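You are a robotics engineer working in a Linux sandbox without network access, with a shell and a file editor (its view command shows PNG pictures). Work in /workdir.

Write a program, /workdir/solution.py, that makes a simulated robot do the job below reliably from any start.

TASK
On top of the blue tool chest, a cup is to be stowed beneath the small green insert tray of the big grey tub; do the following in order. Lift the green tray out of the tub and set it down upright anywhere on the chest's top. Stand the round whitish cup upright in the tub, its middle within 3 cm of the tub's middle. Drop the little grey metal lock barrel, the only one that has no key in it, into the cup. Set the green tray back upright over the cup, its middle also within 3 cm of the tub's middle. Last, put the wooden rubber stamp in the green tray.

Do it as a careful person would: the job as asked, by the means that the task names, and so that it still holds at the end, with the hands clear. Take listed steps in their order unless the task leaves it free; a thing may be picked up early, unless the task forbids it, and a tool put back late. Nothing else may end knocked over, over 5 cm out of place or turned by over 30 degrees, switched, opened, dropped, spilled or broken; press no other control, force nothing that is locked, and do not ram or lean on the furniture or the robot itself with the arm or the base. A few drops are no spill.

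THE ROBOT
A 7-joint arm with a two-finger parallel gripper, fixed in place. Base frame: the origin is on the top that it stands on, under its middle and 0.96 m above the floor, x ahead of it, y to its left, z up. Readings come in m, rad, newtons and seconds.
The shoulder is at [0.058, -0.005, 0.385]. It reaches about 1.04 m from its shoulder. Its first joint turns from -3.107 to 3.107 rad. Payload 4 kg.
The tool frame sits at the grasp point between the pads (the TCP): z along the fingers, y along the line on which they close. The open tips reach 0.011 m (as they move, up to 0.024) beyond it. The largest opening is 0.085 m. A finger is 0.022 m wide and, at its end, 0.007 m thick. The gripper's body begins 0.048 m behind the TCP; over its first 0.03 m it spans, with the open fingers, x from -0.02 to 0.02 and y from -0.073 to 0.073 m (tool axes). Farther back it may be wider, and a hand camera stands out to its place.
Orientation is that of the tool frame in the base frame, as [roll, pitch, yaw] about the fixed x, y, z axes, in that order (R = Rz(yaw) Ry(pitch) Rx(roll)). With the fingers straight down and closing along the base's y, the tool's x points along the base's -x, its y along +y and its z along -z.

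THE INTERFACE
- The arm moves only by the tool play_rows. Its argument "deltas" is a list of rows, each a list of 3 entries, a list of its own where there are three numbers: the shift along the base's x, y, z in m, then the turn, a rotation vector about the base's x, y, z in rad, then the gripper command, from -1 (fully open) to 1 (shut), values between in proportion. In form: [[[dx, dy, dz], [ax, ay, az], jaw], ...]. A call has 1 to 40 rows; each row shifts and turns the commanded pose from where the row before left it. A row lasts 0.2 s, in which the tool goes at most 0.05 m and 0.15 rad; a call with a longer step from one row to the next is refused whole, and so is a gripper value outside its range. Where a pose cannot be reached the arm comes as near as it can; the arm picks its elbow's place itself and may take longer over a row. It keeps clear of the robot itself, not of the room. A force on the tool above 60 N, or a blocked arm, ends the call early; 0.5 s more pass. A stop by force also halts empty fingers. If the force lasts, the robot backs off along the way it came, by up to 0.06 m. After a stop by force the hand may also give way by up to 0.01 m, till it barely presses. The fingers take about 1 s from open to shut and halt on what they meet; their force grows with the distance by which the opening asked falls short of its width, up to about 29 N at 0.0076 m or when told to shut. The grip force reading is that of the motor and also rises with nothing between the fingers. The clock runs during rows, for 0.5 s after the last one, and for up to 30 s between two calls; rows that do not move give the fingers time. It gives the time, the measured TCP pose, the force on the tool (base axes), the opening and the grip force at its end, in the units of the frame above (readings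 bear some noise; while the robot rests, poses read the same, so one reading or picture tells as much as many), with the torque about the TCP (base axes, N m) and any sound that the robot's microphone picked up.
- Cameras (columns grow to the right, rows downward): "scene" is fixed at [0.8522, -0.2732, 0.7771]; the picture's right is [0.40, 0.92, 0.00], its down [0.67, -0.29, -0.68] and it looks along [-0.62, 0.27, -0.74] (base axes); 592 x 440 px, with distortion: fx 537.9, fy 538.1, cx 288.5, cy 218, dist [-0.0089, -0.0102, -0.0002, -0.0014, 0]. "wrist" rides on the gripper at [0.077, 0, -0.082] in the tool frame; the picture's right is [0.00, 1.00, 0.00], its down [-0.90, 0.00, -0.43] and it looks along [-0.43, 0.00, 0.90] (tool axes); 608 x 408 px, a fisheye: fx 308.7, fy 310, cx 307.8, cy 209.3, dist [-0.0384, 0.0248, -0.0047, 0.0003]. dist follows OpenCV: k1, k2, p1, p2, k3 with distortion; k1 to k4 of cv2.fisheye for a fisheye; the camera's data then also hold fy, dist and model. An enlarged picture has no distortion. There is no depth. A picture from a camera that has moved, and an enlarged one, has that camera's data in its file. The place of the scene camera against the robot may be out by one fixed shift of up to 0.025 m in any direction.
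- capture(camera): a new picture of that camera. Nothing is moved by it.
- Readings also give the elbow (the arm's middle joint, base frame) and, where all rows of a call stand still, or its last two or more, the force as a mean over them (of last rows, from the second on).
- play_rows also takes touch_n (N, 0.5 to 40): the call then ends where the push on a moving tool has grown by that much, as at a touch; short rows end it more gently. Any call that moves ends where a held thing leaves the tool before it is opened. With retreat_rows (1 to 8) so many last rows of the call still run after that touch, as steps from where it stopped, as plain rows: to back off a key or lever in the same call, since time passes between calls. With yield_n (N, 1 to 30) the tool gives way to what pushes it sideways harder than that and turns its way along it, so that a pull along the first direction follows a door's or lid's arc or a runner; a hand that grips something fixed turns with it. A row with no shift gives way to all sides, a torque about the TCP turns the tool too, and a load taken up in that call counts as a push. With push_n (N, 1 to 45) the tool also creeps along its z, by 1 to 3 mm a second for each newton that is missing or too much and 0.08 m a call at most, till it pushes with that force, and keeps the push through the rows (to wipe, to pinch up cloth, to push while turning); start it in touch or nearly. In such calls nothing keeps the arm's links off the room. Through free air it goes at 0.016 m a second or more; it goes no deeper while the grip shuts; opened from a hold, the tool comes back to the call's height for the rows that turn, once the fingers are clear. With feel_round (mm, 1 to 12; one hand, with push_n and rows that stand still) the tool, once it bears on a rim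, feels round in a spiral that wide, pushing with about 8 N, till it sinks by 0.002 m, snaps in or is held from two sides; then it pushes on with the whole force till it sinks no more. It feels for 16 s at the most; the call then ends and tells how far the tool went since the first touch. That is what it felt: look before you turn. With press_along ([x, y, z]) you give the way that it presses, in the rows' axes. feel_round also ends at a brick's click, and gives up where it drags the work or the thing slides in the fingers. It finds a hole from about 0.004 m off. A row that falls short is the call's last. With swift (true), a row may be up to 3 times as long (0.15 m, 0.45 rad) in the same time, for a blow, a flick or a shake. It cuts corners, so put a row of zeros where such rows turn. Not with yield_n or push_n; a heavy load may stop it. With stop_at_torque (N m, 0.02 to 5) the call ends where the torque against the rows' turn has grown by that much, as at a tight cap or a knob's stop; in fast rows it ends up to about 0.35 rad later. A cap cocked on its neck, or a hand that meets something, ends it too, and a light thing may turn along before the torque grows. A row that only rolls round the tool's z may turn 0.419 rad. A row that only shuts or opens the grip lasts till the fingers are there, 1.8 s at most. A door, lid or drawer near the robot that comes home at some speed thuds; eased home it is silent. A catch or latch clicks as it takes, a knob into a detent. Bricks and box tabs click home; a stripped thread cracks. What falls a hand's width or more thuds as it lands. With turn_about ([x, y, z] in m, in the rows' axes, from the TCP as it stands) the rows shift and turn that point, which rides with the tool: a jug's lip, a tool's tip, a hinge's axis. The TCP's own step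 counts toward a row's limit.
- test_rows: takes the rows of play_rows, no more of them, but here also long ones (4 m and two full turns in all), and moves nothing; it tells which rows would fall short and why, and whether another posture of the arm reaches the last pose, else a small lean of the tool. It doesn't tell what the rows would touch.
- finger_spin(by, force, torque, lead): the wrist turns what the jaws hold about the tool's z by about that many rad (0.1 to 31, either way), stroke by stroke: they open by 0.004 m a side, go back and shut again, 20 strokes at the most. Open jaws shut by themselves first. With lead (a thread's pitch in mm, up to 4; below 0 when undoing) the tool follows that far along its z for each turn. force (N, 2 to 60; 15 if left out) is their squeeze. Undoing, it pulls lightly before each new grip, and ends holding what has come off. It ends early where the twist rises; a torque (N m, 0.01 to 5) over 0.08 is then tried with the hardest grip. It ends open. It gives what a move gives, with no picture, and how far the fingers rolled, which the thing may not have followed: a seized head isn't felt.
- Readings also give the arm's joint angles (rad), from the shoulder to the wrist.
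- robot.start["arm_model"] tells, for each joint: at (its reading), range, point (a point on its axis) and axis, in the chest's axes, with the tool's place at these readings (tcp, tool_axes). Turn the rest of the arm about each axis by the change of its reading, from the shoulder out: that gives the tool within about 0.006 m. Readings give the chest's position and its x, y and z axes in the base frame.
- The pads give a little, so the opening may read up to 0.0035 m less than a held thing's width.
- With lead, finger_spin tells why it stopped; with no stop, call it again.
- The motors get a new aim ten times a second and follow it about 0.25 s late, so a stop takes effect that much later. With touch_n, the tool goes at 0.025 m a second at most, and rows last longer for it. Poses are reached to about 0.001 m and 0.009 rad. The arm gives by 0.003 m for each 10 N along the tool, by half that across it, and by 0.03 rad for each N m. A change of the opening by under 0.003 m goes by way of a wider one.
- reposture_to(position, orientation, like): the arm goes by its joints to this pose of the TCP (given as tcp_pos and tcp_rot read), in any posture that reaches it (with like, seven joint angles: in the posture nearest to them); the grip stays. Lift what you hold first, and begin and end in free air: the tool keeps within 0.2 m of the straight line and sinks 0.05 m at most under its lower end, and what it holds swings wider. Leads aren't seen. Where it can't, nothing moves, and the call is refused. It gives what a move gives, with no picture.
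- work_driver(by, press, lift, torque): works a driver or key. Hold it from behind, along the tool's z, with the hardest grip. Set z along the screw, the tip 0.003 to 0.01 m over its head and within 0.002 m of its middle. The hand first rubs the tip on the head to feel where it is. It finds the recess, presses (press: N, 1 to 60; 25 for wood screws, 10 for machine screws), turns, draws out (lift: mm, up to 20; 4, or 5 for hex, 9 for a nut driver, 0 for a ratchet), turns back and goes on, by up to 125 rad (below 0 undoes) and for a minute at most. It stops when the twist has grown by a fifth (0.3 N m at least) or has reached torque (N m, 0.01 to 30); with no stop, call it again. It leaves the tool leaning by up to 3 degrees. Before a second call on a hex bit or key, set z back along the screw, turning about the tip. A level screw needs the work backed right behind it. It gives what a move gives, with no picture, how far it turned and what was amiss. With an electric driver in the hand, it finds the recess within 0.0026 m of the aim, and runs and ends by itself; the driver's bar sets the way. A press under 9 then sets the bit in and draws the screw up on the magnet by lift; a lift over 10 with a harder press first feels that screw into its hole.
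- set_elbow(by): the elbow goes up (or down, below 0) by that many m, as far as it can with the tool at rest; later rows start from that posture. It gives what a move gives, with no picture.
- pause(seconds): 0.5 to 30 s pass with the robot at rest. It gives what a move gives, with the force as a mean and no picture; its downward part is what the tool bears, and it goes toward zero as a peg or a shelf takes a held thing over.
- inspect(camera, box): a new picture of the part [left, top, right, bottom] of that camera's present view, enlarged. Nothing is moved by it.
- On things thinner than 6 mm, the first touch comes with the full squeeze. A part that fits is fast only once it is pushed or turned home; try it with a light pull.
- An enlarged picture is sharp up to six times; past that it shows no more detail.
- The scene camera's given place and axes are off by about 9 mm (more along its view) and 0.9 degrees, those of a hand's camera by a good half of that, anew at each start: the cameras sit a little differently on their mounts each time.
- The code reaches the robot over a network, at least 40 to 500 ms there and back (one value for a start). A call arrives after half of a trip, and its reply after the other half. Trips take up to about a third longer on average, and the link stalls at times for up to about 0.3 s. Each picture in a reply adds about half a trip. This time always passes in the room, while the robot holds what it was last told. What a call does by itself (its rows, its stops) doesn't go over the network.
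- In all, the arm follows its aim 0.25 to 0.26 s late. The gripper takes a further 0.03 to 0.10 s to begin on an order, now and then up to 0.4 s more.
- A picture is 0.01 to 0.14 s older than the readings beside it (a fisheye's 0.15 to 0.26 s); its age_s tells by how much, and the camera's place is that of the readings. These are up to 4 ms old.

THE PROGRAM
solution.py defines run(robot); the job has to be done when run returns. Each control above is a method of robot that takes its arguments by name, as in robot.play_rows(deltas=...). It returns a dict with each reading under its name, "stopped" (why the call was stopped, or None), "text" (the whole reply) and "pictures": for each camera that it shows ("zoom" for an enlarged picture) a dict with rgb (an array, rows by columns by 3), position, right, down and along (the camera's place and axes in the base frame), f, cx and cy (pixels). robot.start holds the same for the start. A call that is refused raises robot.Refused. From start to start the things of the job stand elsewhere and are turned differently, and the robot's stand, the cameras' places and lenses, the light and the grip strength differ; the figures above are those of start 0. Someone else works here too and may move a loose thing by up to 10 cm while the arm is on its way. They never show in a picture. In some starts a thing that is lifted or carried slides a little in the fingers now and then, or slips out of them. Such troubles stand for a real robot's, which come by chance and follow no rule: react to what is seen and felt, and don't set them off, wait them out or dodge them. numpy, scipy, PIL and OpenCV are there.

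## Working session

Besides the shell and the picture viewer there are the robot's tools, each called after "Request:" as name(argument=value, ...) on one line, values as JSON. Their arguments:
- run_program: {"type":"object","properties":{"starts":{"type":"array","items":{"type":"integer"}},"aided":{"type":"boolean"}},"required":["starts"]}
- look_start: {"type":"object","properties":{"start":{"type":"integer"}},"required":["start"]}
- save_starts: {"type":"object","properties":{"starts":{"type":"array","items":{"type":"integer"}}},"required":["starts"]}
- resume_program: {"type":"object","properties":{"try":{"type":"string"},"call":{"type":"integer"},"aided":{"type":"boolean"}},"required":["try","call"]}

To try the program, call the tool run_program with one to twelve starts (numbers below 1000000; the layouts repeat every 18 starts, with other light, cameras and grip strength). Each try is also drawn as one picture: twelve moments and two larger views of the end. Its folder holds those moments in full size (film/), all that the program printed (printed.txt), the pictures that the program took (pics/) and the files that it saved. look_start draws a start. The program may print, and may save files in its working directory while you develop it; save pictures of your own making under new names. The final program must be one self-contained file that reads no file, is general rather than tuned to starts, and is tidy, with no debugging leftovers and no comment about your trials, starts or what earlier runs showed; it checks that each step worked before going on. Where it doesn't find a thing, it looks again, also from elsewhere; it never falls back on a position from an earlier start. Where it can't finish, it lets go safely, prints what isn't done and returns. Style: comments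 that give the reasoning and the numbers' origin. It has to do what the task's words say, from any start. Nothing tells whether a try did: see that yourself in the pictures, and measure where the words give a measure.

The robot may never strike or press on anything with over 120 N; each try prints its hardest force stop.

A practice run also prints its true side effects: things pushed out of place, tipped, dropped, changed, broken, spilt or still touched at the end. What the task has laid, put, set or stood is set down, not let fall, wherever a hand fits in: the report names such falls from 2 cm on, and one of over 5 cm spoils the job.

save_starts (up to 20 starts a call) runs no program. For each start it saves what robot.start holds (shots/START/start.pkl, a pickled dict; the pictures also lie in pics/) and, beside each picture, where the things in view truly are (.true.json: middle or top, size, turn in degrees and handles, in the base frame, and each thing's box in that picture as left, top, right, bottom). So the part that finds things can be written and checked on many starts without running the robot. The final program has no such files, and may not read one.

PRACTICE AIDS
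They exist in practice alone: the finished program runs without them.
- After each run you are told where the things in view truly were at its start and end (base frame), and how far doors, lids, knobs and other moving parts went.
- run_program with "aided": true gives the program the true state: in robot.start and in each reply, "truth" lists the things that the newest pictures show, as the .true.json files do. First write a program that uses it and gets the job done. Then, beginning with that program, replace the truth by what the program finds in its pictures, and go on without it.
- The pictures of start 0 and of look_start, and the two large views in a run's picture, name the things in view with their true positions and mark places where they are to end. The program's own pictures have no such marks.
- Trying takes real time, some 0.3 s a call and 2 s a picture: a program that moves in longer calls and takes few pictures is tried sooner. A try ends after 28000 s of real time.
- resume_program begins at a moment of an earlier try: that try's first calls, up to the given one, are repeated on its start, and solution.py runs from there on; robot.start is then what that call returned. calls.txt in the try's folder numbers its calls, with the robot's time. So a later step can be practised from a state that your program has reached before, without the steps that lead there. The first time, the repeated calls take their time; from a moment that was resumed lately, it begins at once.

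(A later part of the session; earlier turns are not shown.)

```bash
cd /workdir && wc -l src/*.py && cat src/a_geometry.py src/b_seeing.py
```

```text
  237 src/a_geometry.py
  452 src/b_seeing.py
   94 src/c_barrel.py
  258 src/d_planning.py
   74 src/e_arm.py
  464 src/f_job.py
 1579 total
"""Stow a cup, with the lock barrel in it, under the green tray of the grey tub; the stamp goes on top.

The hand camera does all the seeing. It is first calibrated against the tub's rim; then the
outlines of the things are fitted to colour masks. Each round looks at the whole top, takes the
first step that does not hold yet, and does it with a grip that has been checked for room against
all that was seen. A thing is looked at again on the way to it, and is set down by touch. One that
was moved or has slipped out is thus simply the next round's work.

Lengths are in m and angles in rad. A pose is a 4 x 4 matrix in the base frame, whose z = 0 is the
chest's top; a thing's own frame sits at the middle of its bounding box, with z up when it stands.
"""
import contextlib
import heapq
import itertools
from collections import Counter, namedtuple

import cv2
import numpy as np
from scipy.spatial import cKDTree
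from scipy.spatial.transform import Rotation

X, Y, Z = np.eye(3)


# ---------------------------------------------------------------- geometry

def turn(vector):
    return Rotation.from_rotvec(vector).as_matrix()


def turn_vector(matrix):
    return Rotation.from_matrix(matrix).as_rotvec()


def pose(place=(0, 0, 0), axes=np.eye(3)):
    matrix = np.eye(4)
    matrix[:3, :3], matrix[:3, 3] = axes, place
    return matrix


def level(place, yaw=0.0):
    return pose(place, turn(yaw * Z))


def shifted(at, by):
    return pose(at[:3, 3] + by, at[:3, :3])


def apply(at, points):
    return points @ at[:3, :3].T + at[:3, 3]


def within(at, points):
    """The points in the frame of that pose."""
    return (points - at[:3, 3]) @ at[:3, :3]


def wrap(angle, period=2 * np.pi):
    return (angle + period / 2) % period - period / 2


def yaw_of(at):
    return np.arctan2(at[1, 0], at[0, 0])


def tilt_of(at):
    return np.arccos(np.clip(at[2, 2], -1, 1))


def gap_xy(first, second):
    return np.linalg.norm(first[:2, 3] - second[:2, 3])


def ring(z, half_x, half_y, corner, step=0.003):
    """Evenly spaced points round a rectangle with round corners (a circle if all three are equal)."""
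    angle = (np.arange(32) // 8 * 7 + np.arange(32) % 8) * np.pi / 14
    points = np.c_[np.repeat([1, -1, -1, 1], 8) * (half_x - corner) + corner * np.cos(angle),
                   np.repeat([1, 1, -1, -1], 8) * (half_y - corner) + corner * np.sin(angle),
                   np.full(32, z)]
    return along_loop(points, step)


def along_loop(points, step):
    loop = np.vstack([points, points[:1]])
    length = np.r_[0, np.cumsum(np.linalg.norm(np.diff(loop, axis=0), axis=1))]
    at = np.linspace(0, length[-1], max(12, int(length[-1] / step)), endpoint=False)
    return np.stack([np.interp(at, length, column) for column in loop.T], axis=1)


def outside_by(points, half_x, half_y, corner):
    """Signed distance in x and y from a rectangle with round corners; below 0 inside."""
    beyond = np.abs(points[..., :2]) - [half_x - corner, half_y - corner]
    return np.linalg.norm(np.maximum(beyond, 0), axis=-1) + np.minimum(beyond.max(axis=-1), 0) - corner


def skin(profile, step):
    """Points on the surface that joins the rings (z, half x, half y, corner radius) of a profile."""
    rings = [ring(*profile[0], step)]
    for lower, upper in zip(np.array(profile), np.array(profile[1:])):
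        count = int(np.ceil(np.linalg.norm((upper - lower)[:3]) / step))
        rings += [ring(*(lower + (upper - lower) * k / count), step) for k in range(1, count + 1)]
    return np.vstack(rings)


def lathe(*rows):
    return [(z, radius, radius, radius) for z, radius in rows]


class Shape:
    """A thing as convex parts (for its outline in a picture) and as a skin of points (for room).

    Profiles count z from the thing's foot; `lining` goes on from the last ring, down the inside.
    """

    def __init__(self, height, parts, lining=()):
        foot = height / 2 * Z
        self.height = height
        self.hulls = [np.vstack([ring(*row, 0.004) for row in part]) - foot for part in parts]
        self.corners = np.vstack(self.hulls)
        self.radius = np.linalg.norm(self.corners, axis=1).max()
        # 4 mm is finer than the 7 mm of a finger tip, so no finger fits between the points unnoticed.
        self.skin = np.vstack([skin(part, 0.004) for part in parts[:-1]]
                              + [skin(parts[-1] + list(lining), 0.004)]) - foot

    def lowest(self, at):
        return apply(at, self.corners)[:, 2].min()

    def highest(self, at):
        return apply(at, self.corners)[:, 2].max()


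# The things' sizes, measured in enlarged side views. Tub and tray have a lip and flared walls.
TUB_RIM, TUB_MOUTH = (0.154, 0.104, 0.025), (0.146, 0.096, 0.0177)
TUB_HEIGHT, FLOOR = 0.1, 0.004  # tub, tray and cup all have a floor 4 mm thick
CUP_RADIUS = 0.0405
TUB = Shape(TUB_HEIGHT, [[(0, 0.142, 0.092, 0.015), (0.094, 0.15, 0.1, 0.021), (0.095, *TUB_RIM), (0.1, *TUB_RIM)]],
            [(0.1, *TUB_MOUTH), (FLOOR, 0.138, 0.088, 0.01), (FLOOR, 0.052, 0.002, 0.002)])
SHAPES = {
    "tray": Shape(0.035, [[(0, 0.063, 0.043, 0.007), (0.004, 0.0665, 0.0465, 0.009),
                           (0.031, 0.072, 0.052, 0.012), (0.035, 0.072, 0.052, 0.012)]],
                  [(0.035, 0.067, 0.047, 0.008), (FLOOR, 0.063, 0.043, 0.005), (FLOOR, 0.022, 0.002, 0.002)]),
    "cup": Shape(0.06, [lathe((0, 0.036), (0.01, CUP_RADIUS), (0.06, CUP_RADIUS))],
                 lathe((0.06, 0.037), (FLOOR, 0.036), (FLOOR, 0.002))),
    "stamp": Shape(0.078, [[(0, 0.03, 0.015, 0.001), (0.005, 0.031, 0.016, 0.002), (0.021, 0.031, 0.016, 0.002),
                            (0.022, 0.016, 0.002, 0.002)],
                           lathe((0.022, 0.0085), (0.034, 0.007)), lathe((0.034, 0.007), (0.049, 0.0085)),
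                           lathe((0.049, 0.0085), (0.063, 0.015), (0.071, 0.0135), (0.076, 0.008), (0.078, 0.002))]),
    "barrel": Shape(0.033, [lathe((0, 0.006), (0.002, 0.007), (0.031, 0.007), (0.033, 0.006))]),
}
BARREL_RADIUS = 0.007
# The chest's top inside its blue lip, and that lip's width and height.
CHEST_HALF, LIP_WIDTH, LIP_HEIGHT = (0.328, 0.218), 0.01, 0.012
LIP = skin([(0.002, *CHEST_HALF, 0.001), (LIP_HEIGHT, *CHEST_HALF, 0.001),
            (LIP_HEIGHT, CHEST_HALF[0] + LIP_WIDTH, CHEST_HALF[1] + LIP_WIDTH, 0.001)], 0.005)
# The robot's own stand, fixed in the base frame: round foot, mounting plate, the arm's column, a post.
STAND_PARTS = [skin(lathe((0, 0.11), (0.03, 0.11), (0.07, 0.09)), 0.008),
               skin([(0.07, 0.105, 0.17, 0.001), (0.1, 0.105, 0.17, 0.001), (0.1, 0.04, 0.1, 0.001)], 0.008)
               + [0.015, 0.04, 0],
               skin(lathe((0.1, 0.05), (0.44, 0.06)), 0.012) + [0.06, 0, 0],
               skin(lathe((0.1, 0.035), (0.44, 0.035)), 0.012) + [-0.04, 0.17, 0]]
# The level floors on which a thing can lie: height over the holder's middle, outline, and the holder's mouth.
FLOORS = {"chest": (0, (*CHEST_HALF, 0.001), None),
          "tub": (FLOOR - TUB_HEIGHT / 2, (0.138, 0.088, 0.01), (TUB_HEIGHT / 2, *TUB_MOUTH)),
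          "tray": (FLOOR - 0.0175, (0.063, 0.043, 0.005), (0.0175, 0.067, 0.047, 0.008)),
          "cup": (FLOOR - 0.03, (0.036,) * 3, (0.03, 0.037, 0.037, 0.037))}


def stands(at):
    return at is not None and tilt_of(at) < 0.08


def lies_over(place, holder, places, margin=0.005):
    """Whether a place is above that holder's floor."""
    return holder in places and outside_by(within(places[holder], place), *FLOORS[holder][1]) < margin


# ---------------------------------------------------------------- the hand

FULL_OPENING = 0.085


def tip_reach(opening):
    """How far the tips stand beyond the TCP: they swing on links 57 mm long, 24 mm out when shut."""
    return 0.024 - 0.057 + np.sqrt(0.057 ** 2 - (opening / 2 - 0.006) ** 2)


def hand_boxes(opening):
    """The hand as boxes [low corner, high corner] in the tool frame, measured in side views.

    The first four are the two finger tips (pad and backing), the rest stays off the things.
    """
    half, tip = opening / 2, tip_reach(opening)
    knuckle = 0.065 + 0.008 * min(1, opening / 0.06)
    ankle = half + 0.033
    sided = [(0.011, half, half + 0.0075, tip - 0.0375, tip),
             (0.008, half + 0.002, half + 0.0135, tip - 0.042, tip - 0.006),
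             (0.0195, half + 0.001, ankle, tip - 0.056, tip - 0.04),
             (0.0195, half * 0.7, (2 * ankle + knuckle) / 3, tip - 0.066, tip - 0.056),
             (0.0195, half * 0.4, (ankle + 2 * knuckle) / 3, tip - 0.078, tip - 0.066)]
    boxes = [[(-x, min(side * inner, side * outer), back), (x, max(side * inner, side * outer), front)]
             for x, inner, outer, back, front in sided for side in (1, -1)]
    boxes += [[(-0.02, -knuckle, -0.1), (0.02, knuckle, tip - 0.078)],
              [(-0.02, -0.025, -0.1), (0.02, 0.025, -0.048)],  # palm
              [(-0.038, -0.038, -0.15), (0.038, 0.038, -0.1)],  # coupling
              [(-0.057, -0.022, -0.126), (-0.03, 0.022, -0.085)],  # connector box
              [(0.038, -0.015, -0.13), (0.1, 0.015, -0.085)],  # hand camera
              [(-0.047, -0.047, -0.33), (0.082, 0.047, -0.138)]]  # wrist with its sensor head
    return np.array(boxes)


def box_corners(boxes):
    picks = np.array(list(itertools.product((0, 1), repeat=3)))
    return boxes[:, picks, np.arange(3)]


def hand_skin(opening):
    """Points through the hand, at most 25 mm apart."""
    return np.vstack([list(itertools.product(*(np.linspace(a, b, 2 + int((b - a) / 0.025)) for a, b in zip(*box))))
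                      for box in hand_boxes(opening)])


def room_for_hand(tool, opening, points):
    """How far the hand passes beside the nearest of the points as it comes along its fingers to that pose.

    Gives -1 if it would dip into the chest's top. Ahead, the tips need only 1 mm of room, since they go
    down to floors whose height is known; the rest of the hand needs 4.
    """
    boxes = hand_boxes(opening)
    tips = np.arange(len(boxes)) < 4
    fronts = boxes[:, 1, 2] + np.where(tips, 0.001, 0.004)
    if np.any(apply(tool, box_corners(boxes))[..., 2].min(axis=1) < np.where(tips, 0.001, LIP_HEIGHT)):
        return -1.0
    local = within(tool, points)
    local = local[(np.abs(local[:, 0]) < 0.13) & (np.abs(local[:, 1]) < 0.1) & (local[:, 2] > -0.45)]
    x, y, z = np.ascontiguousarray(local.T)
    return min(np.maximum(np.maximum(low[0] - x, x - high[0]), np.maximum(low[1] - y, y - high[1]))[z < front]
               .min(initial=0.03) for (low, high), front in zip(boxes, fronts))


# ---------------------------------------------------------------- pictures

def sample(image, pixels):
    pixels = np.atleast_2d(pixels.astype(np.float32))
    grid = pixels[None] if pixels.ndim == 2 else pixels
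    values = cv2.remap(image, grid[..., 0], grid[..., 1], cv2.INTER_LINEAR)
    return values[0] if pixels.ndim == 2 else values


def grown(mask, by):
    return cv2.dilate(mask.astype(np.uint8), cv2.getStructuringElement(cv2.MORPH_ELLIPSE, (2 * by + 1,) * 2)) > 0


def loop_normals(pixels):
    """Outward unit normals of a closed curve in a picture."""
    tangent = np.roll(pixels, -1, axis=0) - np.roll(pixels, 1, axis=0)
    normal = tangent[:, ::-1] * [1, -1] / (np.linalg.norm(tangent, axis=1, keepdims=True) + 1e-9)
    return normal if np.sum(normal * (pixels - pixels.mean(axis=0))) > 0 else -normal


class View:
    """One picture of the hand camera, with the tool's pose and opening at that moment."""

    def __init__(self, picture, tool, opening, mount):
        self.picture, self.tool, self.opening = picture, tool, opening
        self.rgb = cv2.GaussianBlur(picture["rgb"].astype(np.float32), (0, 0), 0.7)
        self.brightness = np.log(self.rgb.mean(axis=2) + 4)
        self.remount(mount)

    def remount(self, mount):
        """Correct the camera's given pose by a shift and a turn (six numbers) in its own axes."""
        u, _, vt = np.linalg.svd(np.c_[self.picture["right"], self.picture["down"], self.picture["along"]])
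        self.place = np.asarray(self.picture["position"]) + u @ vt @ mount[:3]
        self.axes = u @ vt @ turn(mount[3:])

    def project(self, points):
        lens, local = self.picture, (points - self.place) @ self.axes
        off_axis = np.hypot(local[..., 0], local[..., 1]) + 1e-12
        angle = np.minimum(np.arctan2(off_axis, local[..., 2]), 1.6)
        k1, k2, k3, k4 = lens["dist"][:4]
        square = angle ** 2
        scale = angle * (1 + square * (k1 + square * (k2 + square * (k3 + square * k4)))) / off_axis
        return np.stack([lens["cx"] + lens["f"] * scale * local[..., 0],
                         lens["cy"] + lens["fy"] * scale * local[..., 1]], axis=-1)

    def rays(self, pixels):
        lens = self.picture
        flat = cv2.fisheye.undistortPoints(
            np.asarray(pixels, float).reshape(-1, 1, 2),
            np.array([[lens["f"], 0, lens["cx"]], [0, lens["fy"], lens["cy"]], [0, 0, 1]]),
            np.asarray(lens["dist"][:4], float)).reshape(-1, 2)
        rays = np.c_[flat, np.ones(len(flat))] @ self.axes.T
        return rays / np.linalg.norm(rays, axis=1, keepdims=True)

    def on_plane(self, pixels, z):
        rays = self.rays(pixels)
        return self.place + rays * ((z - self.place[2]) / np.minimum(rays[:, 2], -1e-3))[:, None]

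    def slopes(self, points, normals):
        """How many pixels each point's image goes along its normal for a metre along x, y and z."""
        here = self.project(points)
        return np.stack([((self.project(points + 1e-4 * axis) - here) * normals).sum(axis=1) / 1e-4
                         for axis in (X, Y, Z)], axis=1)

    def hull_loop(self, points, step=0.002):
        """The points of a convex body that form its outline from here, in order."""
        rays = points - self.place
        rays /= np.linalg.norm(rays, axis=1, keepdims=True)
        ahead = rays.mean(axis=0) / np.linalg.norm(rays.mean(axis=0))
        side = np.cross(ahead, self.axes[:, 1] + 0.01 * self.axes[:, 0])
        flat = rays @ np.c_[side, np.cross(ahead, side)] / np.maximum(rays @ ahead, 0.05)[:, None]
        order = cv2.convexHull((flat * 1000).astype(np.float32), returnPoints=False)[:, 0]
        return along_loop(points[order], step)

    def filled(self, loops):
        mask = np.zeros(self.brightness.shape, np.uint8)
        for loop in loops:
            cv2.fillPoly(mask, [np.round(self.project(loop) * 8).astype(np.int32)], 1, shift=3)
        return mask > 0

    def covered_by(self, bodies):
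        return self.filled([self.hull_loop(body, 0.005) for body in bodies])

    def find_clear_part(self):
        """The pixels that show the room: not the black corners, the picture's border or the fingers."""
        rows, columns = np.indices(self.brightness.shape)
        self.clear = np.hypot(columns - self.picture["cx"], rows - self.picture["cy"]) < self.picture["f"]
< truncated lines 335-437 >
...] * 3 + [0.009] * 3 + [1] * 3) * ([1] * 9 if calibrate else [1e6] * 6 + [1] * 3)
    for reach in (12, 10, 7, 5, 3, 3, 3):
        steps = np.arange(-reach, reach + 0.1, 0.5)
        slopes, misses, looked_at = [np.zeros((0, 9))], [np.zeros(0)], 0
        for view, (edge, sign) in itertools.product(views, edges):
            points = apply(tub, edge)
            pixels = view.project(points)
            normals = loop_normals(pixels)
            lines = pixels[:, None] + steps[:, None] * normals[:, None]
            # The rim faces the light, so it is brighter than what lies on either side of it.
            rise = sign * np.gradient(sample(view.brightness, lines), 0.5, axis=1)
            peak = rise.argmax(axis=1)
            seen = view.sees(lines).all(axis=1)
            met = seen & (rise.max(axis=1) > 0.025) & (peak > 0) & (peak < len(steps) - 1)
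            looked_at += seen.sum()
            slope = view.slopes(points, normals)[met]
            slopes.append(np.c_[-slope @ view.axes, -np.cross(points[met] - view.place, slope) @ view.axes,
                                slope[:, :2], np.cross(points[met] - tub[:3, 3], slope)[:, 2]])
            misses.append(steps[peak[met]])
        slope, miss = np.vstack(slopes), np.concatenate(misses)
        weight = 1 / (1 + (miss / (reach / 4)) ** 2)
        change = np.linalg.solve(slope.T @ (slope * weight[:, None]) + np.diag(stiffness ** 2),
                                 slope.T @ (miss * weight) - calibrate * stiffness ** 2 * np.r_[mount, 0, 0, 0])
        mount = mount + change[:6]
        tub = level(tub[:3, 3] + [*change[6:8], 0], yaw_of(tub) + change[8])
        for view in views:
            view.remount(mount)
    return tub, mount, np.sum(np.abs(miss) < 1.1) / max(looked_at, 100)


def best_calibration(views, guesses):
    """Fit tub and mount from one first guess after the other, till nearly the whole rim is met.

    A guess that is out by more than the rim's width (8 mm) can hook the fit on a wrong edge.
    """
    fits = []
    for tub, mount in guesses:
        for view in views:
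            view.remount(mount)
        fits.append(fit_tub(views, search_tub(views) if tub is None else tub, mount, calibrate=True))
        if fits[-1][2] > 0.9:
            break
    best = max(fits, key=lambda fit: fit[2])
    for view in views:
        view.remount(best[1])
        view.find_clear_part()
    return best


def calibrate_height(view):
    """In one view, the rim's size and shape tell the camera's height and lean."""
    return best_calibration([view], [(None, np.r_[along * Z, 0, 0, 0]) for along in (0, 0.01, -0.01, 0.02, -0.02)])


def calibrate_sideways(views, tub, mount):
    """What the first view leaves open is a level shift of camera and tub together; the others settle it."""
    shifts = sorted(itertools.product(np.arange(-3, 4) * 0.007, repeat=2), key=np.linalg.norm)
    return best_calibration(views, [(shifted(tub, [*shift, 0]), mount + np.r_[shift @ views[0].axes[:2], 0, 0, 0])
                                    for shift in np.array(shifts)])


def tub_grey(views, tub):
    """The colour of the tub's inner walls, high up where nothing stands before them."""
    wall = apply(tub, np.vstack([ring(z, 0.143, 0.093, 0.015) for z in (0.025, 0.035)]))
    colours = []
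    for view in views:
        pixels = view.project(wall)
        colours.append(sample(view.rgb, pixels)[view.sees(pixels)])
    return np.median(np.vstack(colours), axis=0)


def search_chest(views):
    """The chest's top, from its blue lip."""
    blue = sum(np.prod(view.top_map(view.warmth < -0.45, LIP_HEIGHT, MAP_X, MAP_Y), axis=0) for view in views)
    lip = ring(0, CHEST_HALF[0] + LIP_WIDTH / 2, CHEST_HALF[1] + LIP_WIDTH / 2, 0.001)
    layers = [cv2.GaussianBlur(blue.astype(np.float32), (0, 0), 1.5)]
    rough = best_match(layers, lip, lambda yaw: [1], np.radians(np.arange(-90, 90, 3)))
    return best_match(layers, lip, lambda yaw: [1], yaw_of(rough) + np.radians(np.arange(-2, 2.1, 0.5)))


# ---------------------------------------------------------------- tray, cup and stamp

# How far a fit may plausibly move from its first guess: x, y, z and the turns about them.
RESTING = np.array([0.1, 0.1, 1e-5, 1e-5, 1e-5, 1])
FREE = np.array([0.1, 0.1, 0.1, 1, 1, 1])
CUP_RIM = ring(0.03, *[CUP_RADIUS - 0.0003] * 3, 0.003)
CUP_MOUTH = skin(lathe((0.03, 0.037), (0.03, 0.003)), 0.005)
# A right pose scores 0.8 to 1 from afar, and a bit less from close by, where the fingers shade the thing.
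SURE_FIT, FAIR_FIT = 0.8, 0.55
# First guesses for a thing that has fallen: flat on a side, or leaning on something.
TUMBLES = {"cup": [(np.pi / 2 * X, RESTING), (0.5 * X, FREE), (0.9 * X, FREE)],
           "stamp": [(1.42 * X, FREE), (1.3 * Y, FREE), (0.2 * X, FREE)],
           "tray": [(np.pi * X, RESTING)] + [(tilt * axis, FREE) for tilt in (0.5, 1.2) for axis in (X, Y)]}
HIDDEN_BY = {"tray": ("cup", "stamp"), "cup": ("tray", "stamp"), "stamp": ()}


class Sighting:
    """What one view shows of one thing near a place: its mask there and the mask's true border."""

    def __init__(self, view, name, near, radius):
        self.view, self.name, self.shape = view, name, SHAPES[name]
        ball = near + radius * np.vstack([ring(z, *[np.sqrt(1 - z * z)] * 3, 0.5) for z in (-0.9, -0.5, 0, 0.5, 0.9)])
        ball[:, 2] = np.minimum(ball[:, 2], view.place[2] - 0.02)
        _, labels, stats, _ = cv2.connectedComponentsWithStats(view.masks[name] * view.covered_by([ball]))
        areas = stats[1:, cv2.CC_STAT_AREA]
        self.mask = np.isin(labels, 1 + np.flatnonzero(areas > max(60, 0.15 * areas.max(initial=0)))).astype(np.uint8)
        loops, _ = cv2.findContours(self.mask, cv2.RETR_EXTERNAL, cv2.CHAIN_APPROX_NONE)
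        cv2.drawContours(self.mask, loops, -1, 1, -1)
        # Where the mask ends at a finger, at the tub's rim or at another thing, it may just be hidden.
        self.unknown = grown(~(view.on_top if name == "cup" else view.clear), 2)
        for other in HIDDEN_BY[name]:
            solid = cv2.morphologyEx(view.masks[other], cv2.MORPH_OPEN, np.ones((5, 5)))
            self.unknown |= grown(solid, 2) & (self.mask == 0)
        border = np.vstack([loop[:, 0] for loop in loops] + [np.zeros((0, 2), int)])
        border = border[~grown(self.unknown, 2)[border[:, 1], border[:, 0]]]
        if len(border) and near[2] < TUB_HEIGHT:
            at_rim = outside_by(within(view.tub, view.on_plane(border, TUB_HEIGHT)), *TUB_RIM)
            border = border[(at_rim > 0.004) | (at_rim < -0.011)]
        self.border = border[::max(1, len(border) // 120)].astype(float)

    def outline(self, at):
        """Points on the thing's outline at that pose, their pixels and the outward normals there."""
        loops = [self.view.hull_loop(apply(at, hull)) for hull in self.shape.hulls]
        images = [self.view.project(loop) for loop in loops]
        normals = [loop_normals(image) for image in images]
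        free = [np.all([((image[:, None] - images[k][::3]) * normals[k][::3]).sum(axis=2).max(axis=1) > -0.5
                        for k in range(len(images)) if k != part] + [np.ones(len(image), bool)], axis=0)
                for part, image in enumerate(images)]
        return [np.vstack(parts)[np.concatenate(free)] for parts in (loops, images, normals)]

    def misses(self, at, reach):
        """Model points, their normals in the picture, and by how many pixels the picture lies off them."""
        points, pixels, normals = self.outline(at)
        distance, nearest = cKDTree(pixels).query(self.border)
        # Border pixels lie half a pixel inside the true edge.
        miss = ((self.border - pixels[nearest]) * normals[nearest]).sum(axis=1) + 0.5
        miss = np.where(distance > np.abs(miss) + 4, np.sign(miss) * distance, miss)
        # Shade takes bites out of the cup's mask, and its label out of the stamp's: they say nothing.
        telling = (miss > -reach) | (self.name == "tray")
        points, normals, miss = points[nearest[telling]], normals[nearest[telling]], miss[telling]
        if self.name == "cup" and within(at, self.view.place)[2] > 0.04:
            rim = apply(at, CUP_RIM)
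            pixels = self.view.project(rim)
            across, steps = loop_normals(pixels), np.arange(-reach, reach + 0.1, 0.5)
            lines = pixels[:, None] + steps[:, None] * across[:, None]
            ridge = sample(self.view.ridges, lines)
            seen = self.view.sees(lines).all(axis=1) & ~self.view.hidden_by_tub(rim)
            off = np.where(ridge.max(axis=1) > 0.05, steps[ridge.argmax(axis=1)], np.inf)
            points, normals = np.vstack([points, rim[seen]]), np.vstack([normals, across[seen]])
            miss = np.r_[miss, off[seen]]
        return points, normals, miss

    def support(self, at):
        """Of the thing's surface points that should show, how many fall on its mask, and how many are there."""
        points, eye = apply(at, self.shape.skin[::7]), within(at, self.view.place)
        if self.name == "cup":
            # Its mouth and upper side show well; the lower wall is in shade or takes on the tub's hue.
            into_mouth = eye[2] > 0.6 * np.linalg.norm(eye)
            points = apply(at, CUP_MOUTH) if into_mouth else points[points[:, 2] > at[2, 3] + 0.015]
        pixels = self.view.project(points)
        shown = (sample((~self.unknown).astype(np.float32), pixels) > 0.99) & ~self.view.hidden_by_tub(points)
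        return np.sum(sample(grown(self.mask, 2).astype(np.float32), pixels)[shown] > 0.5), shown.sum()


def fit_thing(sightings, guess, spread):
    """Draw the thing's outline onto the masks' borders. Gives its pose and a quality from 0 to 1."""
    at, stiffness = guess, np.diag(spread ** -2.0)
    for reach in (24, 16, 12, 8, 6, 4, 3, 3):  # in pixels: from a wide catch down to the edge's own blur
        normal = stiffness + np.diag([1e3] * 3 + [10] * 3) * reach  # damping, for what a view leaves open
        pull = -stiffness @ np.r_[at[:3, 3] - guess[:3, 3], turn_vector(at[:3, :3] @ guess[:3, :3].T)]
        for sighting in sightings:
            points, normals, miss = sighting.misses(at, reach)
            slope = sighting.view.slopes(points, normals)
            slope = np.c_[slope, np.cross(points - at[:3, 3], slope)]
            weight = 1 / (1 + (miss / (reach / 3)) ** 2)
            normal += slope.T @ (slope * weight[:, None])
            pull += slope.T @ (np.where(weight > 0, miss, 0) * weight)
        change = np.linalg.solve(normal, pull)
        at = pose(at[:3, 3] + change[:3], turn(change[3:]) @ at[:3, :3])
    return at, fit_quality(sightings, at)


def fit_quality(sightings, at):
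    miss = np.concatenate([sighting.misses(at, 4)[2] for sighting in sightings])
    on_mask, shown = np.sum([sighting.support(at) for sighting in sightings], axis=0)
    if len(miss) < 25 or shown < 10:
        return 0.0
    return np.mean(1 / (1 + (miss / 3.5) ** 4)) * on_mask / shown


def sightings_near(name, views, at):
    return [Sighting(view, name, at[:3, 3], SHAPES[name].radius + 0.02) for view in views]


def refit_thing(name, views, guess):
    """Follow a thing that may have been slid or turned a little on what it rests on."""
    return fit_thing(sightings_near(name, views, guess), guess, RESTING)


def supports(name, place, places):
    """The heights of the level surfaces on which that thing could be standing there."""
    heights = [FLOOR if lies_over(place, "tub", places) else 0]
    if name == "tray" and stands(places.get("cup")) and np.hypot(*(place - places["cup"][:3, 3])[:2]) < 0.06:
        heights.append(SHAPES["cup"].highest(places["cup"]))
    if name != "tray" and stands(places.get("tray")) and lies_over(place, "tray", places):
        heights.append(SHAPES["tray"].lowest(places["tray"]) + FLOOR)
    return heights


def large_patches(name, views, places):
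    """The two largest patches of the thing's colour over the chest in each view, as the view and a pixel."""
    for view in views:
        _, _, stats, middles = cv2.connectedComponentsWithStats(view.masks[name])
        patches = [middles[k] for k in 1 + np.argsort(-stats[1:, cv2.CC_STAT_AREA]) if stats[k, cv2.CC_STAT_AREA] > 250]
        for pixel in [p for p in patches if lies_over(view.on_plane(p, 0.05)[0], "chest", places, 0.03)][:2]:
            yield view, pixel


def likely_places(name, patches, places):
    """Where the thing's middle would be if one of the patches were it, standing on a level surface."""
    found = []
    for view, pixel in patches:
        for height in supports(name, view.on_plane(pixel, 0.05)[0], places):
            place = view.on_plane(pixel, height + SHAPES[name].height / 2)[0]
            if all(np.linalg.norm(place - other) > 0.015 for other in found):
                found.append(place)
    return found


def meeting_point(patches):
    """Where the lines of sight to the patches come closest together, up to a stamp's height above the tub."""
    layers = [np.vstack([view.on_plane(pixel, z) for view, pixel in patches]) for z in np.arange(0.015, 0.15, 0.005)]
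    tightest = min(layers, key=lambda layer: np.median(np.linalg.norm(layer - np.median(layer, axis=0), axis=1)))
    return np.median(tightest, axis=0)


def search_thing(name, views, places):
    """Find a thing anywhere on the top, standing or tumbled. Gives its pose and the fit's quality."""
    shape, yaws, patches = SHAPES[name], np.arange(8) * np.pi / 4, list(large_patches(name, views, places))
    if not patches:
        return None, 0.0
    *spots, perch = [(place, [Sighting(view, name, place, shape.radius + 0.03) for view in views])
                     for place in likely_places(name, patches, places) + [meeting_point(patches)]]
    best = max((fit_thing(sightings, level(place, yaw), RESTING)
                for place, sightings in spots for yaw in yaws[:1 if name == "cup" else 4]), key=lambda fit: fit[1])
    if best[1] > SURE_FIT:
        return refit_thing(name, views, best[0])
    guesses = []
    for yaw, (tilt, spread) in itertools.product(yaws, TUMBLES[name]):
        axes = turn(yaw * Z) @ turn(tilt)
        guesses += [(sightings, pose(place - (shape.height / 2 + shape.lowest(pose(axes=axes))) * Z, axes), spread)
                    for place, sightings in spots[:3]]
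        # Caught on a rim, it is at a height that only the views together can tell.
        guesses.append((perch[1], pose(perch[0], axes), FREE))
    for sightings, guess, spread in guesses:
        at, quality = fit_thing(sightings, guess, spread)
        # With more guesses and more freedoms to fit with, a tumbled pose must be clearly better to count.
        quality -= 0.05 if spread is RESTING else 0.1
        if quality > best[1] and -0.012 < shape.lowest(at) < TUB_HEIGHT + 0.01:
            best = shifted(at, max(0, supports(name, at[:3, 3], places)[0] - shape.lowest(at)) * Z), quality
    return best
```

```bash
cd /workdir && cat src/c_barrel.py src/d_planning.py
```

```text
# ---------------------------------------------------------------- the barrel

# A barrel in plain view scores 0.45 to 0.7, shade and sheen up to 0.25. In the cup nothing else scores at
# all, and of a barrel that stands on end by its wall only the top shows, which gives 0.2.
BARREL_SEEN = {"chest": 0.3, "tub": 0.3, "tray": 0.3, "cup": 0.12}
LYING, STANDING = [turn(yaw * Z) @ turn(np.pi / 2 * Y) for yaw in np.radians(np.arange(0, 180, 6))], [np.eye(3)]


def standing_over(holder, places):
    """The convex parts of the other things that rise above the holder's floor."""
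    floor = places[holder][2, 3] + FLOORS[holder][0]
    return [apply(places[name], hull) for name in places.keys() & {"tray", "cup", "stamp"} - {holder}
            if SHAPES[name].highest(places[name]) > floor + 0.01 for hull in SHAPES[name].hulls]


def bare_floor(view, holder, places):
    """The pixels in which the holder's floor should show, but for a barrel on it."""
    height, outline, mouth = FLOORS[holder]
    at = places[holder]
    bare = view.on_mat if holder == "chest" else view.clear & view.filled([apply(at, ring(*mouth))])
    bare = bare & view.filled([apply(at, ring(height + BARREL_RADIUS, *outline))])
    return ~grown(~bare, 1) & ~grown(view.covered_by(standing_over(holder, places)), 6)


def barrel_signal(view, holder):
    """What sets the metal off from each floor, scaled so that a barrel stands out by about 1.

    It is brighter than the mat, bluer than tub and cup, and without the green that the tray keeps
    even where it shines.
    """
    if holder == "chest":
        return view.brightness / 0.8
    return -np.minimum(view.greenness, 0.15) / 0.15 if holder == "tray" else -view.warmth / 0.13


def barrel_map(view, holder, places, xs, ys, z):
    """One floor redrawn from above at 1 mm a pixel: how barrel-like it is (0 to 1), and where it shows."""
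    layers = np.dstack([barrel_signal(view, holder), bare_floor(view, holder, places)])
    signal, bare = cv2.split(view.top_map(layers, z, xs, ys)[0])
    bare = bare > 0.99
    # Closing fills the barrel's dark slots; the opening, with a disc wider than the barrel, leaves the floor.
    signal = cv2.morphologyEx(cv2.GaussianBlur(signal, (0, 0), 1), cv2.MORPH_CLOSE, np.ones((3, 3)))
    disc = cv2.getStructuringElement(cv2.MORPH_ELLIPSE, (25, 25))
    floor = cv2.dilate(np.where(bare, cv2.erode(np.where(bare, signal, 99), disc), -99), disc)
    return np.dstack([np.clip((signal - floor - 0.25) / 0.4, 0, 1) * bare, bare]).astype(np.float32)


def patch(points, origin, shape):
    """The convex patch round those points, in a map of 1 mm a pixel that begins at the origin."""
    cells = cv2.convexHull(((points[:, :2] - origin) * 8000).astype(np.int32))
    return cv2.fillConvexPoly(np.zeros(shape, np.float32), cells, 1, shift=3)


def spot_barrel(views, holder, places, attitudes):
    """The pose on one floor at which a barrel best explains all the views, and a score from 0 to 1.

    The score is the overlap of its outline and the barrel-like pixels, as a share of both together. In
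    one view a standing barrel looks like one that lies pointing away; a second view tells them apart.
    """
    height, outline, _ = FLOORS[holder]
    rim = apply(places[holder], ring(height + BARREL_RADIUS, *outline))
    origin, z = rim.min(axis=0)[:2] - 0.06, rim[0, 2]
    xs, ys = (np.arange(start, end + 0.061, 0.001) for start, end in zip(origin, rim.max(axis=0)))
    maps = [barrel_map(view, holder, places, xs, ys, z) for view in views]
    size = maps[0].shape[:2]
    # Walls and things leave no room for it, less 3 mm for the error of seeing them.
    solid = 1 - patch(rim, origin, size) + sum(patch(part[part[:, 2] < z + 0.02], origin, size) for part in
                                               standing_over(holder, places) if abs(part[:, 2].min() - z) < 0.012)
    solid = cv2.erode(solid, np.ones((7, 7)))
    peaks = [cv2.minMaxLoc(cv2.GaussianBlur(layers[..., 0], (0, 0), 5))[1::2] for layers in maps]
    best = (None, 0.0)
    for (column, row), axes in itertools.product([cell for peak, cell in peaks if peak > 0.2], attitudes):
        at = pose([xs[column], ys[row], z - BARREL_RADIUS - SHAPES["barrel"].lowest(pose(axes=axes))], axes)
        body, window = apply(at, SHAPES["barrel"].corners), np.s_[row - 55:row + 56, column - 55:column + 56]

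        def summed(image, points, margin):
            """The image's sum under the patch, widened by a margin, for each shift of up to 15 mm."""
            pattern = patch(points, at[:2, 3] - 0.04, (81, 81))
            pattern = grown(pattern, margin) if margin > 0 else ~grown(1 - pattern, -margin)
            return cv2.matchTemplate(image[window], pattern.astype(np.float32), cv2.TM_CCORR)

        # The 200 mm² (half a barrel) keep a sliver from scoring high; its rounded edges fade by 1 mm.
        both, either = 0, 200 + 10 * summed(solid, body, -1)
        for view, layers in zip(views, maps):
            image = view.place + (body - view.place) * (z - view.place[2]) / (body - view.place)[:, 2:]
            covered = summed(layers[..., 0], image, -1)
            both += covered
            either += summed(layers[..., 1], image, -1) + summed(layers[..., 0], image, 9) - covered
        _, score, _, cell = cv2.minMaxLoc(both / either * (0.9 if stands(at) else 1))  # it seldom lands on end
        if score > best[1]:
            best = shifted(at, np.r_[np.array(cell) - 15, 0] / 1000), score
    return best


# ---------------------------------------------------------------- reach and routes

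# From the arm's model.
SHOULDER, SHOULDER_HEIGHT = np.array([0.058, -0.005]), 0.385
UPPER_ARM, FOREARM, WRIST_TO_TCP = 0.4207, 0.3143, 0.3095
NEAREST_WRIST = 0.26  # the elbow's limit keeps the wrist this far from the shoulder
MOST_BEND = 1.9  # the wrist bends by 2.04 at the most
MOST_SPIN = 2.2  # leaves the last joint (3.05 either way) enough in hand for a leaning tool
DOWN = turn(np.pi * X)


def arm_terms(tool):
    """A tool pose as the wrist's distance and bearing from the shoulder, the hand's spin, and its lean (x, y)."""
    along = tool[:3, 2]
    wrist = (tool[:3, 3] - WRIST_TO_TCP * along)[:2] - SHOULDER
    lean = np.cross(-Z, along)
    lean = lean * np.arccos(np.clip(-along[2], -1, 1)) / max(np.linalg.norm(lean), 1e-9)
    bearing = np.arctan2(wrist[1], wrist[0])
    return np.array([np.linalg.norm(wrist), bearing, wrap(yaw_of(turn(-lean) @ tool[:3, :3]) - bearing), *lean[:2]])


def tool_from(terms, height):
    distance, bearing, spin = terms[:3]
    axes = turn([*terms[3:], 0]) @ turn((bearing + spin) * Z) @ DOWN
    wrist = SHOULDER + distance * np.array([np.cos(bearing), np.sin(bearing)])
    return pose([*(wrist + WRIST_TO_TCP * axes[:2, 2]), height], axes)


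def lean_of(tool):
    return np.pi - tilt_of(tool)


def backed_off(tool, by):
    return shifted(tool, -by * tool[:3, 2])


def hover_over(tool):
    """Back along the fingers till their tips are above the tub's rim, and by 6 cm at the least."""
    return backed_off(tool, np.clip(0.15 - tool[2, 3], 0.06, 0.125))


def wrist_bend(tool):
    """The angle between forearm and hand when the elbow is up; endless where the arm is too short."""
    line = tool[:3, 3] - WRIST_TO_TCP * tool[:3, 2] - [*SHOULDER, SHOULDER_HEIGHT]
    length, pivot = np.linalg.norm(line), np.cross(Z, line)
    cosine = (FOREARM ** 2 + length ** 2 - UPPER_ARM ** 2) / (2 * FOREARM * length)
    if abs(cosine) > 0.97:
        return np.inf
    return np.arccos(turn(np.arccos(cosine) * pivot / np.linalg.norm(pivot)) @ line @ tool[:3, 2] / length)


def in_reach(tool):
    """Whether the arm gets there and to the hover over it. Past 1.15 of lean the hand would drag on the top."""
    return lean_of(tool) < 1.15 and all(
        distance > NEAREST_WRIST and abs(spin) < MOST_SPIN and wrist_bend(at) < MOST_BEND
        for at in (tool, hover_over(tool)) for distance, _, spin, _, _ in [arm_terms(at)])


def skyline(points):
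    """A top map of the highest point within 15 mm, which covers all errors of seeing and of following."""
    heights = np.zeros((len(MAP_Y), len(MAP_X)), np.float32)
    np.maximum.at(heights, map_cells(points), points[:, 2])
    return cv2.dilate(heights, cv2.getStructuringElement(cv2.MORPH_ELLIPSE, (13, 13)))


def map_cells(points):
    return tuple(np.clip(np.round((points[:, k] - axis[0]) / MAP_STEP).astype(int), 0, len(axis) - 1)
                 for k, axis in ((1, MAP_Y), (0, MAP_X)))


def route(start, goal, body, heights):
    """Tool poses from over the start to over the goal that keep a body (tool frame) above the heights.

    The wrist swings round the shoulder, so all stays in reach. The way climbs and sinks at 45 degrees
    and goes no higher than it must: whatever slips from the fingers then has the least way to fall.
    """
    first, last = arm_terms(start), arm_terms(goal)
    count = 2 + int(max(gap_xy(start, goal) / 0.01, np.linalg.norm((last - first)[1:]) / 0.06))
    tools = [tool_from(terms, 0) for terms in np.linspace(first, last, count)]
    needed = [np.max(heights[map_cells(points)] - points[:, 2]) for points in (apply(at, body) for at in tools)]
    needed = np.maximum(needed, np.linspace(start[2, 3], goal[2, 3], count))
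    # Ten millimetres a step also bounds the climb where the tool only turns.
    steps = np.abs(np.arange(count)[:, None] - np.arange(count))
    return [shifted(at, z * Z) for at, z in zip(tools, np.max(needed - 0.01 * steps, axis=1))]


# ---------------------------------------------------------------- grips

# `tool` is the pose to close in; `held` is the tool's pose in the thing's frame once it hangs in the fingers.
Grip = namedtuple("Grip", "tool held opening width cost")
TRAY_FLARE = 0.12  # the pads stand the tray's flared wall along themselves, which tips it by this much


def tray_pinches(walls):
    """A short wall leaves the knuckles room in the tub; the tips stop 3 mm above the tray's floor."""
    for out, side, swing, slide in itertools.product((X, Y), (1, -1), (0, 0.25, -0.25, 0.5, -0.5), (0, 0.02, -0.02)):
        wall, past = (0.0665 if out is X else 0.0465), 0.013 - 0.016 * abs(swing)
        yield (side * wall * out + slide * np.cross(Z, out) + 0.0025 * Z, side * out, turn(swing * out) @ -Z,
               past, 0.03, 0.003, 2 * abs(swing) + 15 * abs(slide) + 0.3 * (out is Y))


def cup_pinches(walls):
    """With 81 mm it is too wide for the jaws, so it is taken by the wall, or by both ends if it has fallen."""
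    for angle, swing in itertools.product(np.arange(24) * np.pi / 12, (0, 0.3, -0.3)):
        out = turn(angle * Z) @ X
        yield 0.0388 * out + 0.015 * Z, out, turn(swing * out) @ -Z, 0.015, 0.03, 0.0055, 2 * abs(swing)
    for angle, (opening, shift) in itertools.product(
            np.arange(36) * np.pi / 18, ((FULL_OPENING, 0), (0.072, 0), (0.072, 0.003), (0.072, -0.003))):
        out = turn(angle * Z) @ X
        yield 0.032 * out + shift * Z, Z, -out, 0.007, opening, 0.06, 30 * (FULL_OPENING - opening + abs(shift))


def stamp_pinches(walls):
    """By the knob. A fallen stamp is better taken by the neck, close to its heavy block, or by the block itself."""
    down = np.cross(walls[1], walls[0])
    parts = [(0.024, 0.03, 0)] if down[2] < -0.9 else [(0, 0.016, 0), (0.024, 0.03, 0.5)]
    holds = [(z * Z, turn(angle * Z) @ turn(askew * X) @ Y, width, cost + 3 * abs(askew) + 0.2 * np.sin(angle))
             for z, width, cost in parts for angle in np.arange(12) * np.pi / 12 for askew in (0, 0.3, -0.3)]
    if len(parts) > 1:
        holds += [([x, 0, -0.028], across, width, 0.8) for x, across, width in
                  ((0, X, 0.062), (0.015, Y, 0.032), (-0.015, Y, 0.032), (0.023, Z, 0.022), (-0.023, Z, 0.022))]
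    for (point, across, width, cost), slack, swing in itertools.product(
            holds, (0.023, 0.015, 0.009), np.arange(-3, 4) * 0.25):
        slant = across @ down
        along = turn(swing * across) @ (down - slant * across) / max(np.sqrt(abs(1 - slant ** 2)), 1e-9)
        # The tips go 24 mm past the point, or 7 mm by a rim; their lowest corner keeps 3 mm above the floor.
        depth = ((SHAPES["stamp"].corners - point) @ down).max() - 0.003 - 0.011 * abs(np.sin(swing))
        depth -= (width + slack + 0.015) / 2 * abs(slant)
        if depth > 0.003 and along @ down > 0.6:
            for past in {min(0.024, depth), min(0.007, depth)}:
                yield (point, across, along, past, width + slack, width,
                       cost + 2 * abs(swing) + 50 * (0.023 - slack) + 40 * (0.024 - past))


def barrel_pinches(walls):
    """Beside a wall the fingers close along that wall, however the barrel lies, and slide or swing off it.

    The pads' lowest corner goes to 1.5 mm above the floor (8 mm if it stands), under the point that is aimed at.
    """
    down = np.cross(walls[1], walls[0])
    depth, square = (0.0085, [[1, 1], [1, -1]] @ walls / np.sqrt(2)) if abs(down[2]) > 0.5 else (0.0055, [Y])
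    for across, slack, slide, swing in itertools.product(
            (*square, *walls), (0.018, 0.012, 0.007), (0, 0.5, -0.5, 1, -1), np.arange(-4, 5) * 0.2):
        width = 0.014 * np.hypot(*across[:2]) + 0.033 * abs(across[2])
        offset = slide * (0.003 + 0.007 * abs(np.cross(down, across)[2])) + 0.012 * swing
        yield (offset * np.cross(across, down), across, turn(swing * across) @ down,
               (depth - 0.011 * np.sin(abs(swing))) / np.cos(swing), width + slack, width,
               3 * abs(swing) + 4 * np.sqrt(abs(across[2])) + 60 * (0.018 - slack) + 0.6 * abs(slide))


# Ways to hold a thing, in its own frame, in which `walls` are the two directions of the walls round it. Each
# gives the point between the pads, the closing axis, the fingers' direction, how far the tips go past the
# point, the opening to come with, the width between the pads, and a cost.
PINCHES = {"tray": tray_pinches, "cup": cup_pinches, "stamp": stamp_pinches, "barrel": barrel_pinches}


def grips(name, at, holder):
    """All grips on the thing at that pose that the arm can reach, the cheapest first."""
    found = []
    for point, closing, along, past, opening, width, cost in PINCHES[name](holder[:3, :2].T @ at[:3, :3]):
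        for sign, flare in itertools.product((1, -1), (TRAY_FLARE, 0) if name == "tray" else (0,)):
            axes = np.c_[np.cross(sign * closing, along), sign * closing, along]
            # The tray is gripped along its wall where there is room for that lean, and else straight down.
            tool, held = (pose(point, turn(lean * np.cross(Z, closing)) @ axes) @ pose((past - tip_reach(width)) * Z)
                          for lean in (flare, TRAY_FLARE * (name == "tray")))
            tool = at @ tool
            if in_reach(tool):
                found.append(Grip(tool, held, opening, width, cost + lean_of(tool) + 0.1 * abs(arm_terms(tool)[2])
                                  + 0.3 * (name == "tray" and not flare)))
    return sorted(found, key=lambda grip: grip.cost)


def tightness(tool, openings, points):
    """A cost for lack of room round the hand: none from 12 mm on, endless under 3 mm (the error of seeing)."""
    room = min(room_for_hand(tool, opening, points) for opening in openings)
    return np.inf if room < 0.003 else max(0, 0.012 - room) / 0.006


def plans(name, at, holder, goals, others, failed):
    """Workable pairs of a grip and a goal, the best first. `goals(grip)` lists poses for the thing, with costs."""
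    own, queue, ticket = apply(at, SHAPES[name].skin), [], itertools.count()
    for grip in grips(name, at, holder):
        while queue and queue[0][0] <= grip.cost:
            yield heapq.heappop(queue)[2:]
        if room_for_hand(grip.tool, grip.opening, own) < 0.002:
            continue
        cost = grip.cost + tightness(grip.tool, (grip.opening, grip.width), others)
        cost += sum(np.linalg.norm((grip.tool - tool)[:3] * [0.05, 0.05, 0.05, 1]) < 0.015 for tool in failed)
        if np.isfinite(cost):
            extra, goal = best_goal(name, grip, goals, others)
            if goal is not None:
                heapq.heappush(queue, (cost + extra, next(ticket), grip, goal))
    for entry in sorted(queue):
        yield entry[2:]


def best_goal(name, grip, goals, others):
    spin, best = arm_terms(grip.tool)[2], (np.inf, None)
    options = [(cost + 0.1 * abs(arm_terms(goal @ grip.held)[2] - spin), goal)
               for goal, cost in goals(grip) if in_reach(goal @ grip.held)]
    for cost, goal in sorted(options, key=lambda option: option[0]):
        if cost >= best[0]:
            break
        cost += tightness(goal @ grip.held, (release_opening(name, grip),), others)
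        if cost < best[0]:
            best = (cost, goal)
    return best


def release_opening(name, grip):
    """In the cup there is room for only 5 mm a side."""
    return grip.width + 0.01 if name == "barrel" else grip.opening


def free_spots(name, attitudes, near, chest, others):
    """Poses on the bare mat, with costs: 4 cm all round leaves the fingers room, and nearer is better."""
    grid = np.stack(np.meshgrid(MAP_X, MAP_Y, [0]), axis=-1)[:, :, 0]
    bare = (outside_by(within(chest, grid), *CHEST_HALF, 0.001) <= 0).astype(np.uint8)
    bare[map_cells(others)] = 0
    free = cv2.distanceTransform(bare, cv2.DIST_L2, 5) * MAP_STEP
    places = grid[::4, ::4][free[::4, ::4] > 0.02]
    places = places[np.linalg.norm(places[:, :2] - SHOULDER, axis=1) > NEAREST_WRIST]
    spots = []
    for axes in attitudes:
        body = SHAPES[name].skin[::9] @ axes.T
        room = free[map_cells((places[:, None] + body).reshape(-1, 3))].reshape(len(places), len(body)).min(axis=1)
        costs = np.maximum(0, 0.04 - room) / 0.015 + 2 * np.linalg.norm(places[:, :2] - near[:2], axis=1)
        costs[room < 0.008] = np.inf
        for _ in range(3):  # a few that lie apart, since the hand may not fit or reach at the first
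            if np.isfinite(costs.min(initial=np.inf)):
                place = places[costs.argmin()]
                spots.append((pose(place - SHAPES[name].lowest(pose(axes=axes)) * Z, axes), costs.min()))
                costs[np.linalg.norm(places - place, axis=1) < 0.04] = np.inf
    return spots


def righting_way(at, others):
    """Tool poses in which shut fingers roll a lying cup up on to its bottom, or None if there is no room.

    They press on its top, right over the edge on which it tips (10 mm from its bottom), and follow that
    spot round the edge. Its middle is over the edge at 0.63 rad; from 0.9 on it only follows the fingers down.
    """
    ahead = -at[:3, 2] * [1, 1, 0] / np.linalg.norm(at[:2, 2])
    edge, pivot = at[:3, 3] + 0.02 * ahead - CUP_RADIUS * Z, np.cross(Z, ahead)
    wall = apply(at, SHAPES["cup"].skin[::3]) - edge
    swept = [apply(pose(edge, turn(angle * pivot)), wall) for angle in (0.8, 1.57)]
    if cKDTree(others[others[:, 2] > edge[2] + 0.005]).query(np.vstack(swept))[0].min() < 0.002:
        return None
    # It is the fingers' rear edge, 11 mm from their middle, that stays on the cup; it overlaps the wall by 4 mm.
    spots = [edge + turn(angle * pivot) @ (2 * CUP_RADIUS * Z - 0.004 * ahead) + 0.011 * ahead + tip_reach(0) * Z
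             for angle in np.linspace(0, 0.9, 10)]
    for side in (ahead, -ahead):
        tools = [pose(spot, np.c_[side, np.cross(-Z, side), -Z]) for spot in spots + [spots[-1] + 0.02 * (ahead + Z)]]
        if all(in_reach(tool) and np.isfinite(tightness(tool, (0,), others)) for tool in tools):
            return tools
    return None
```

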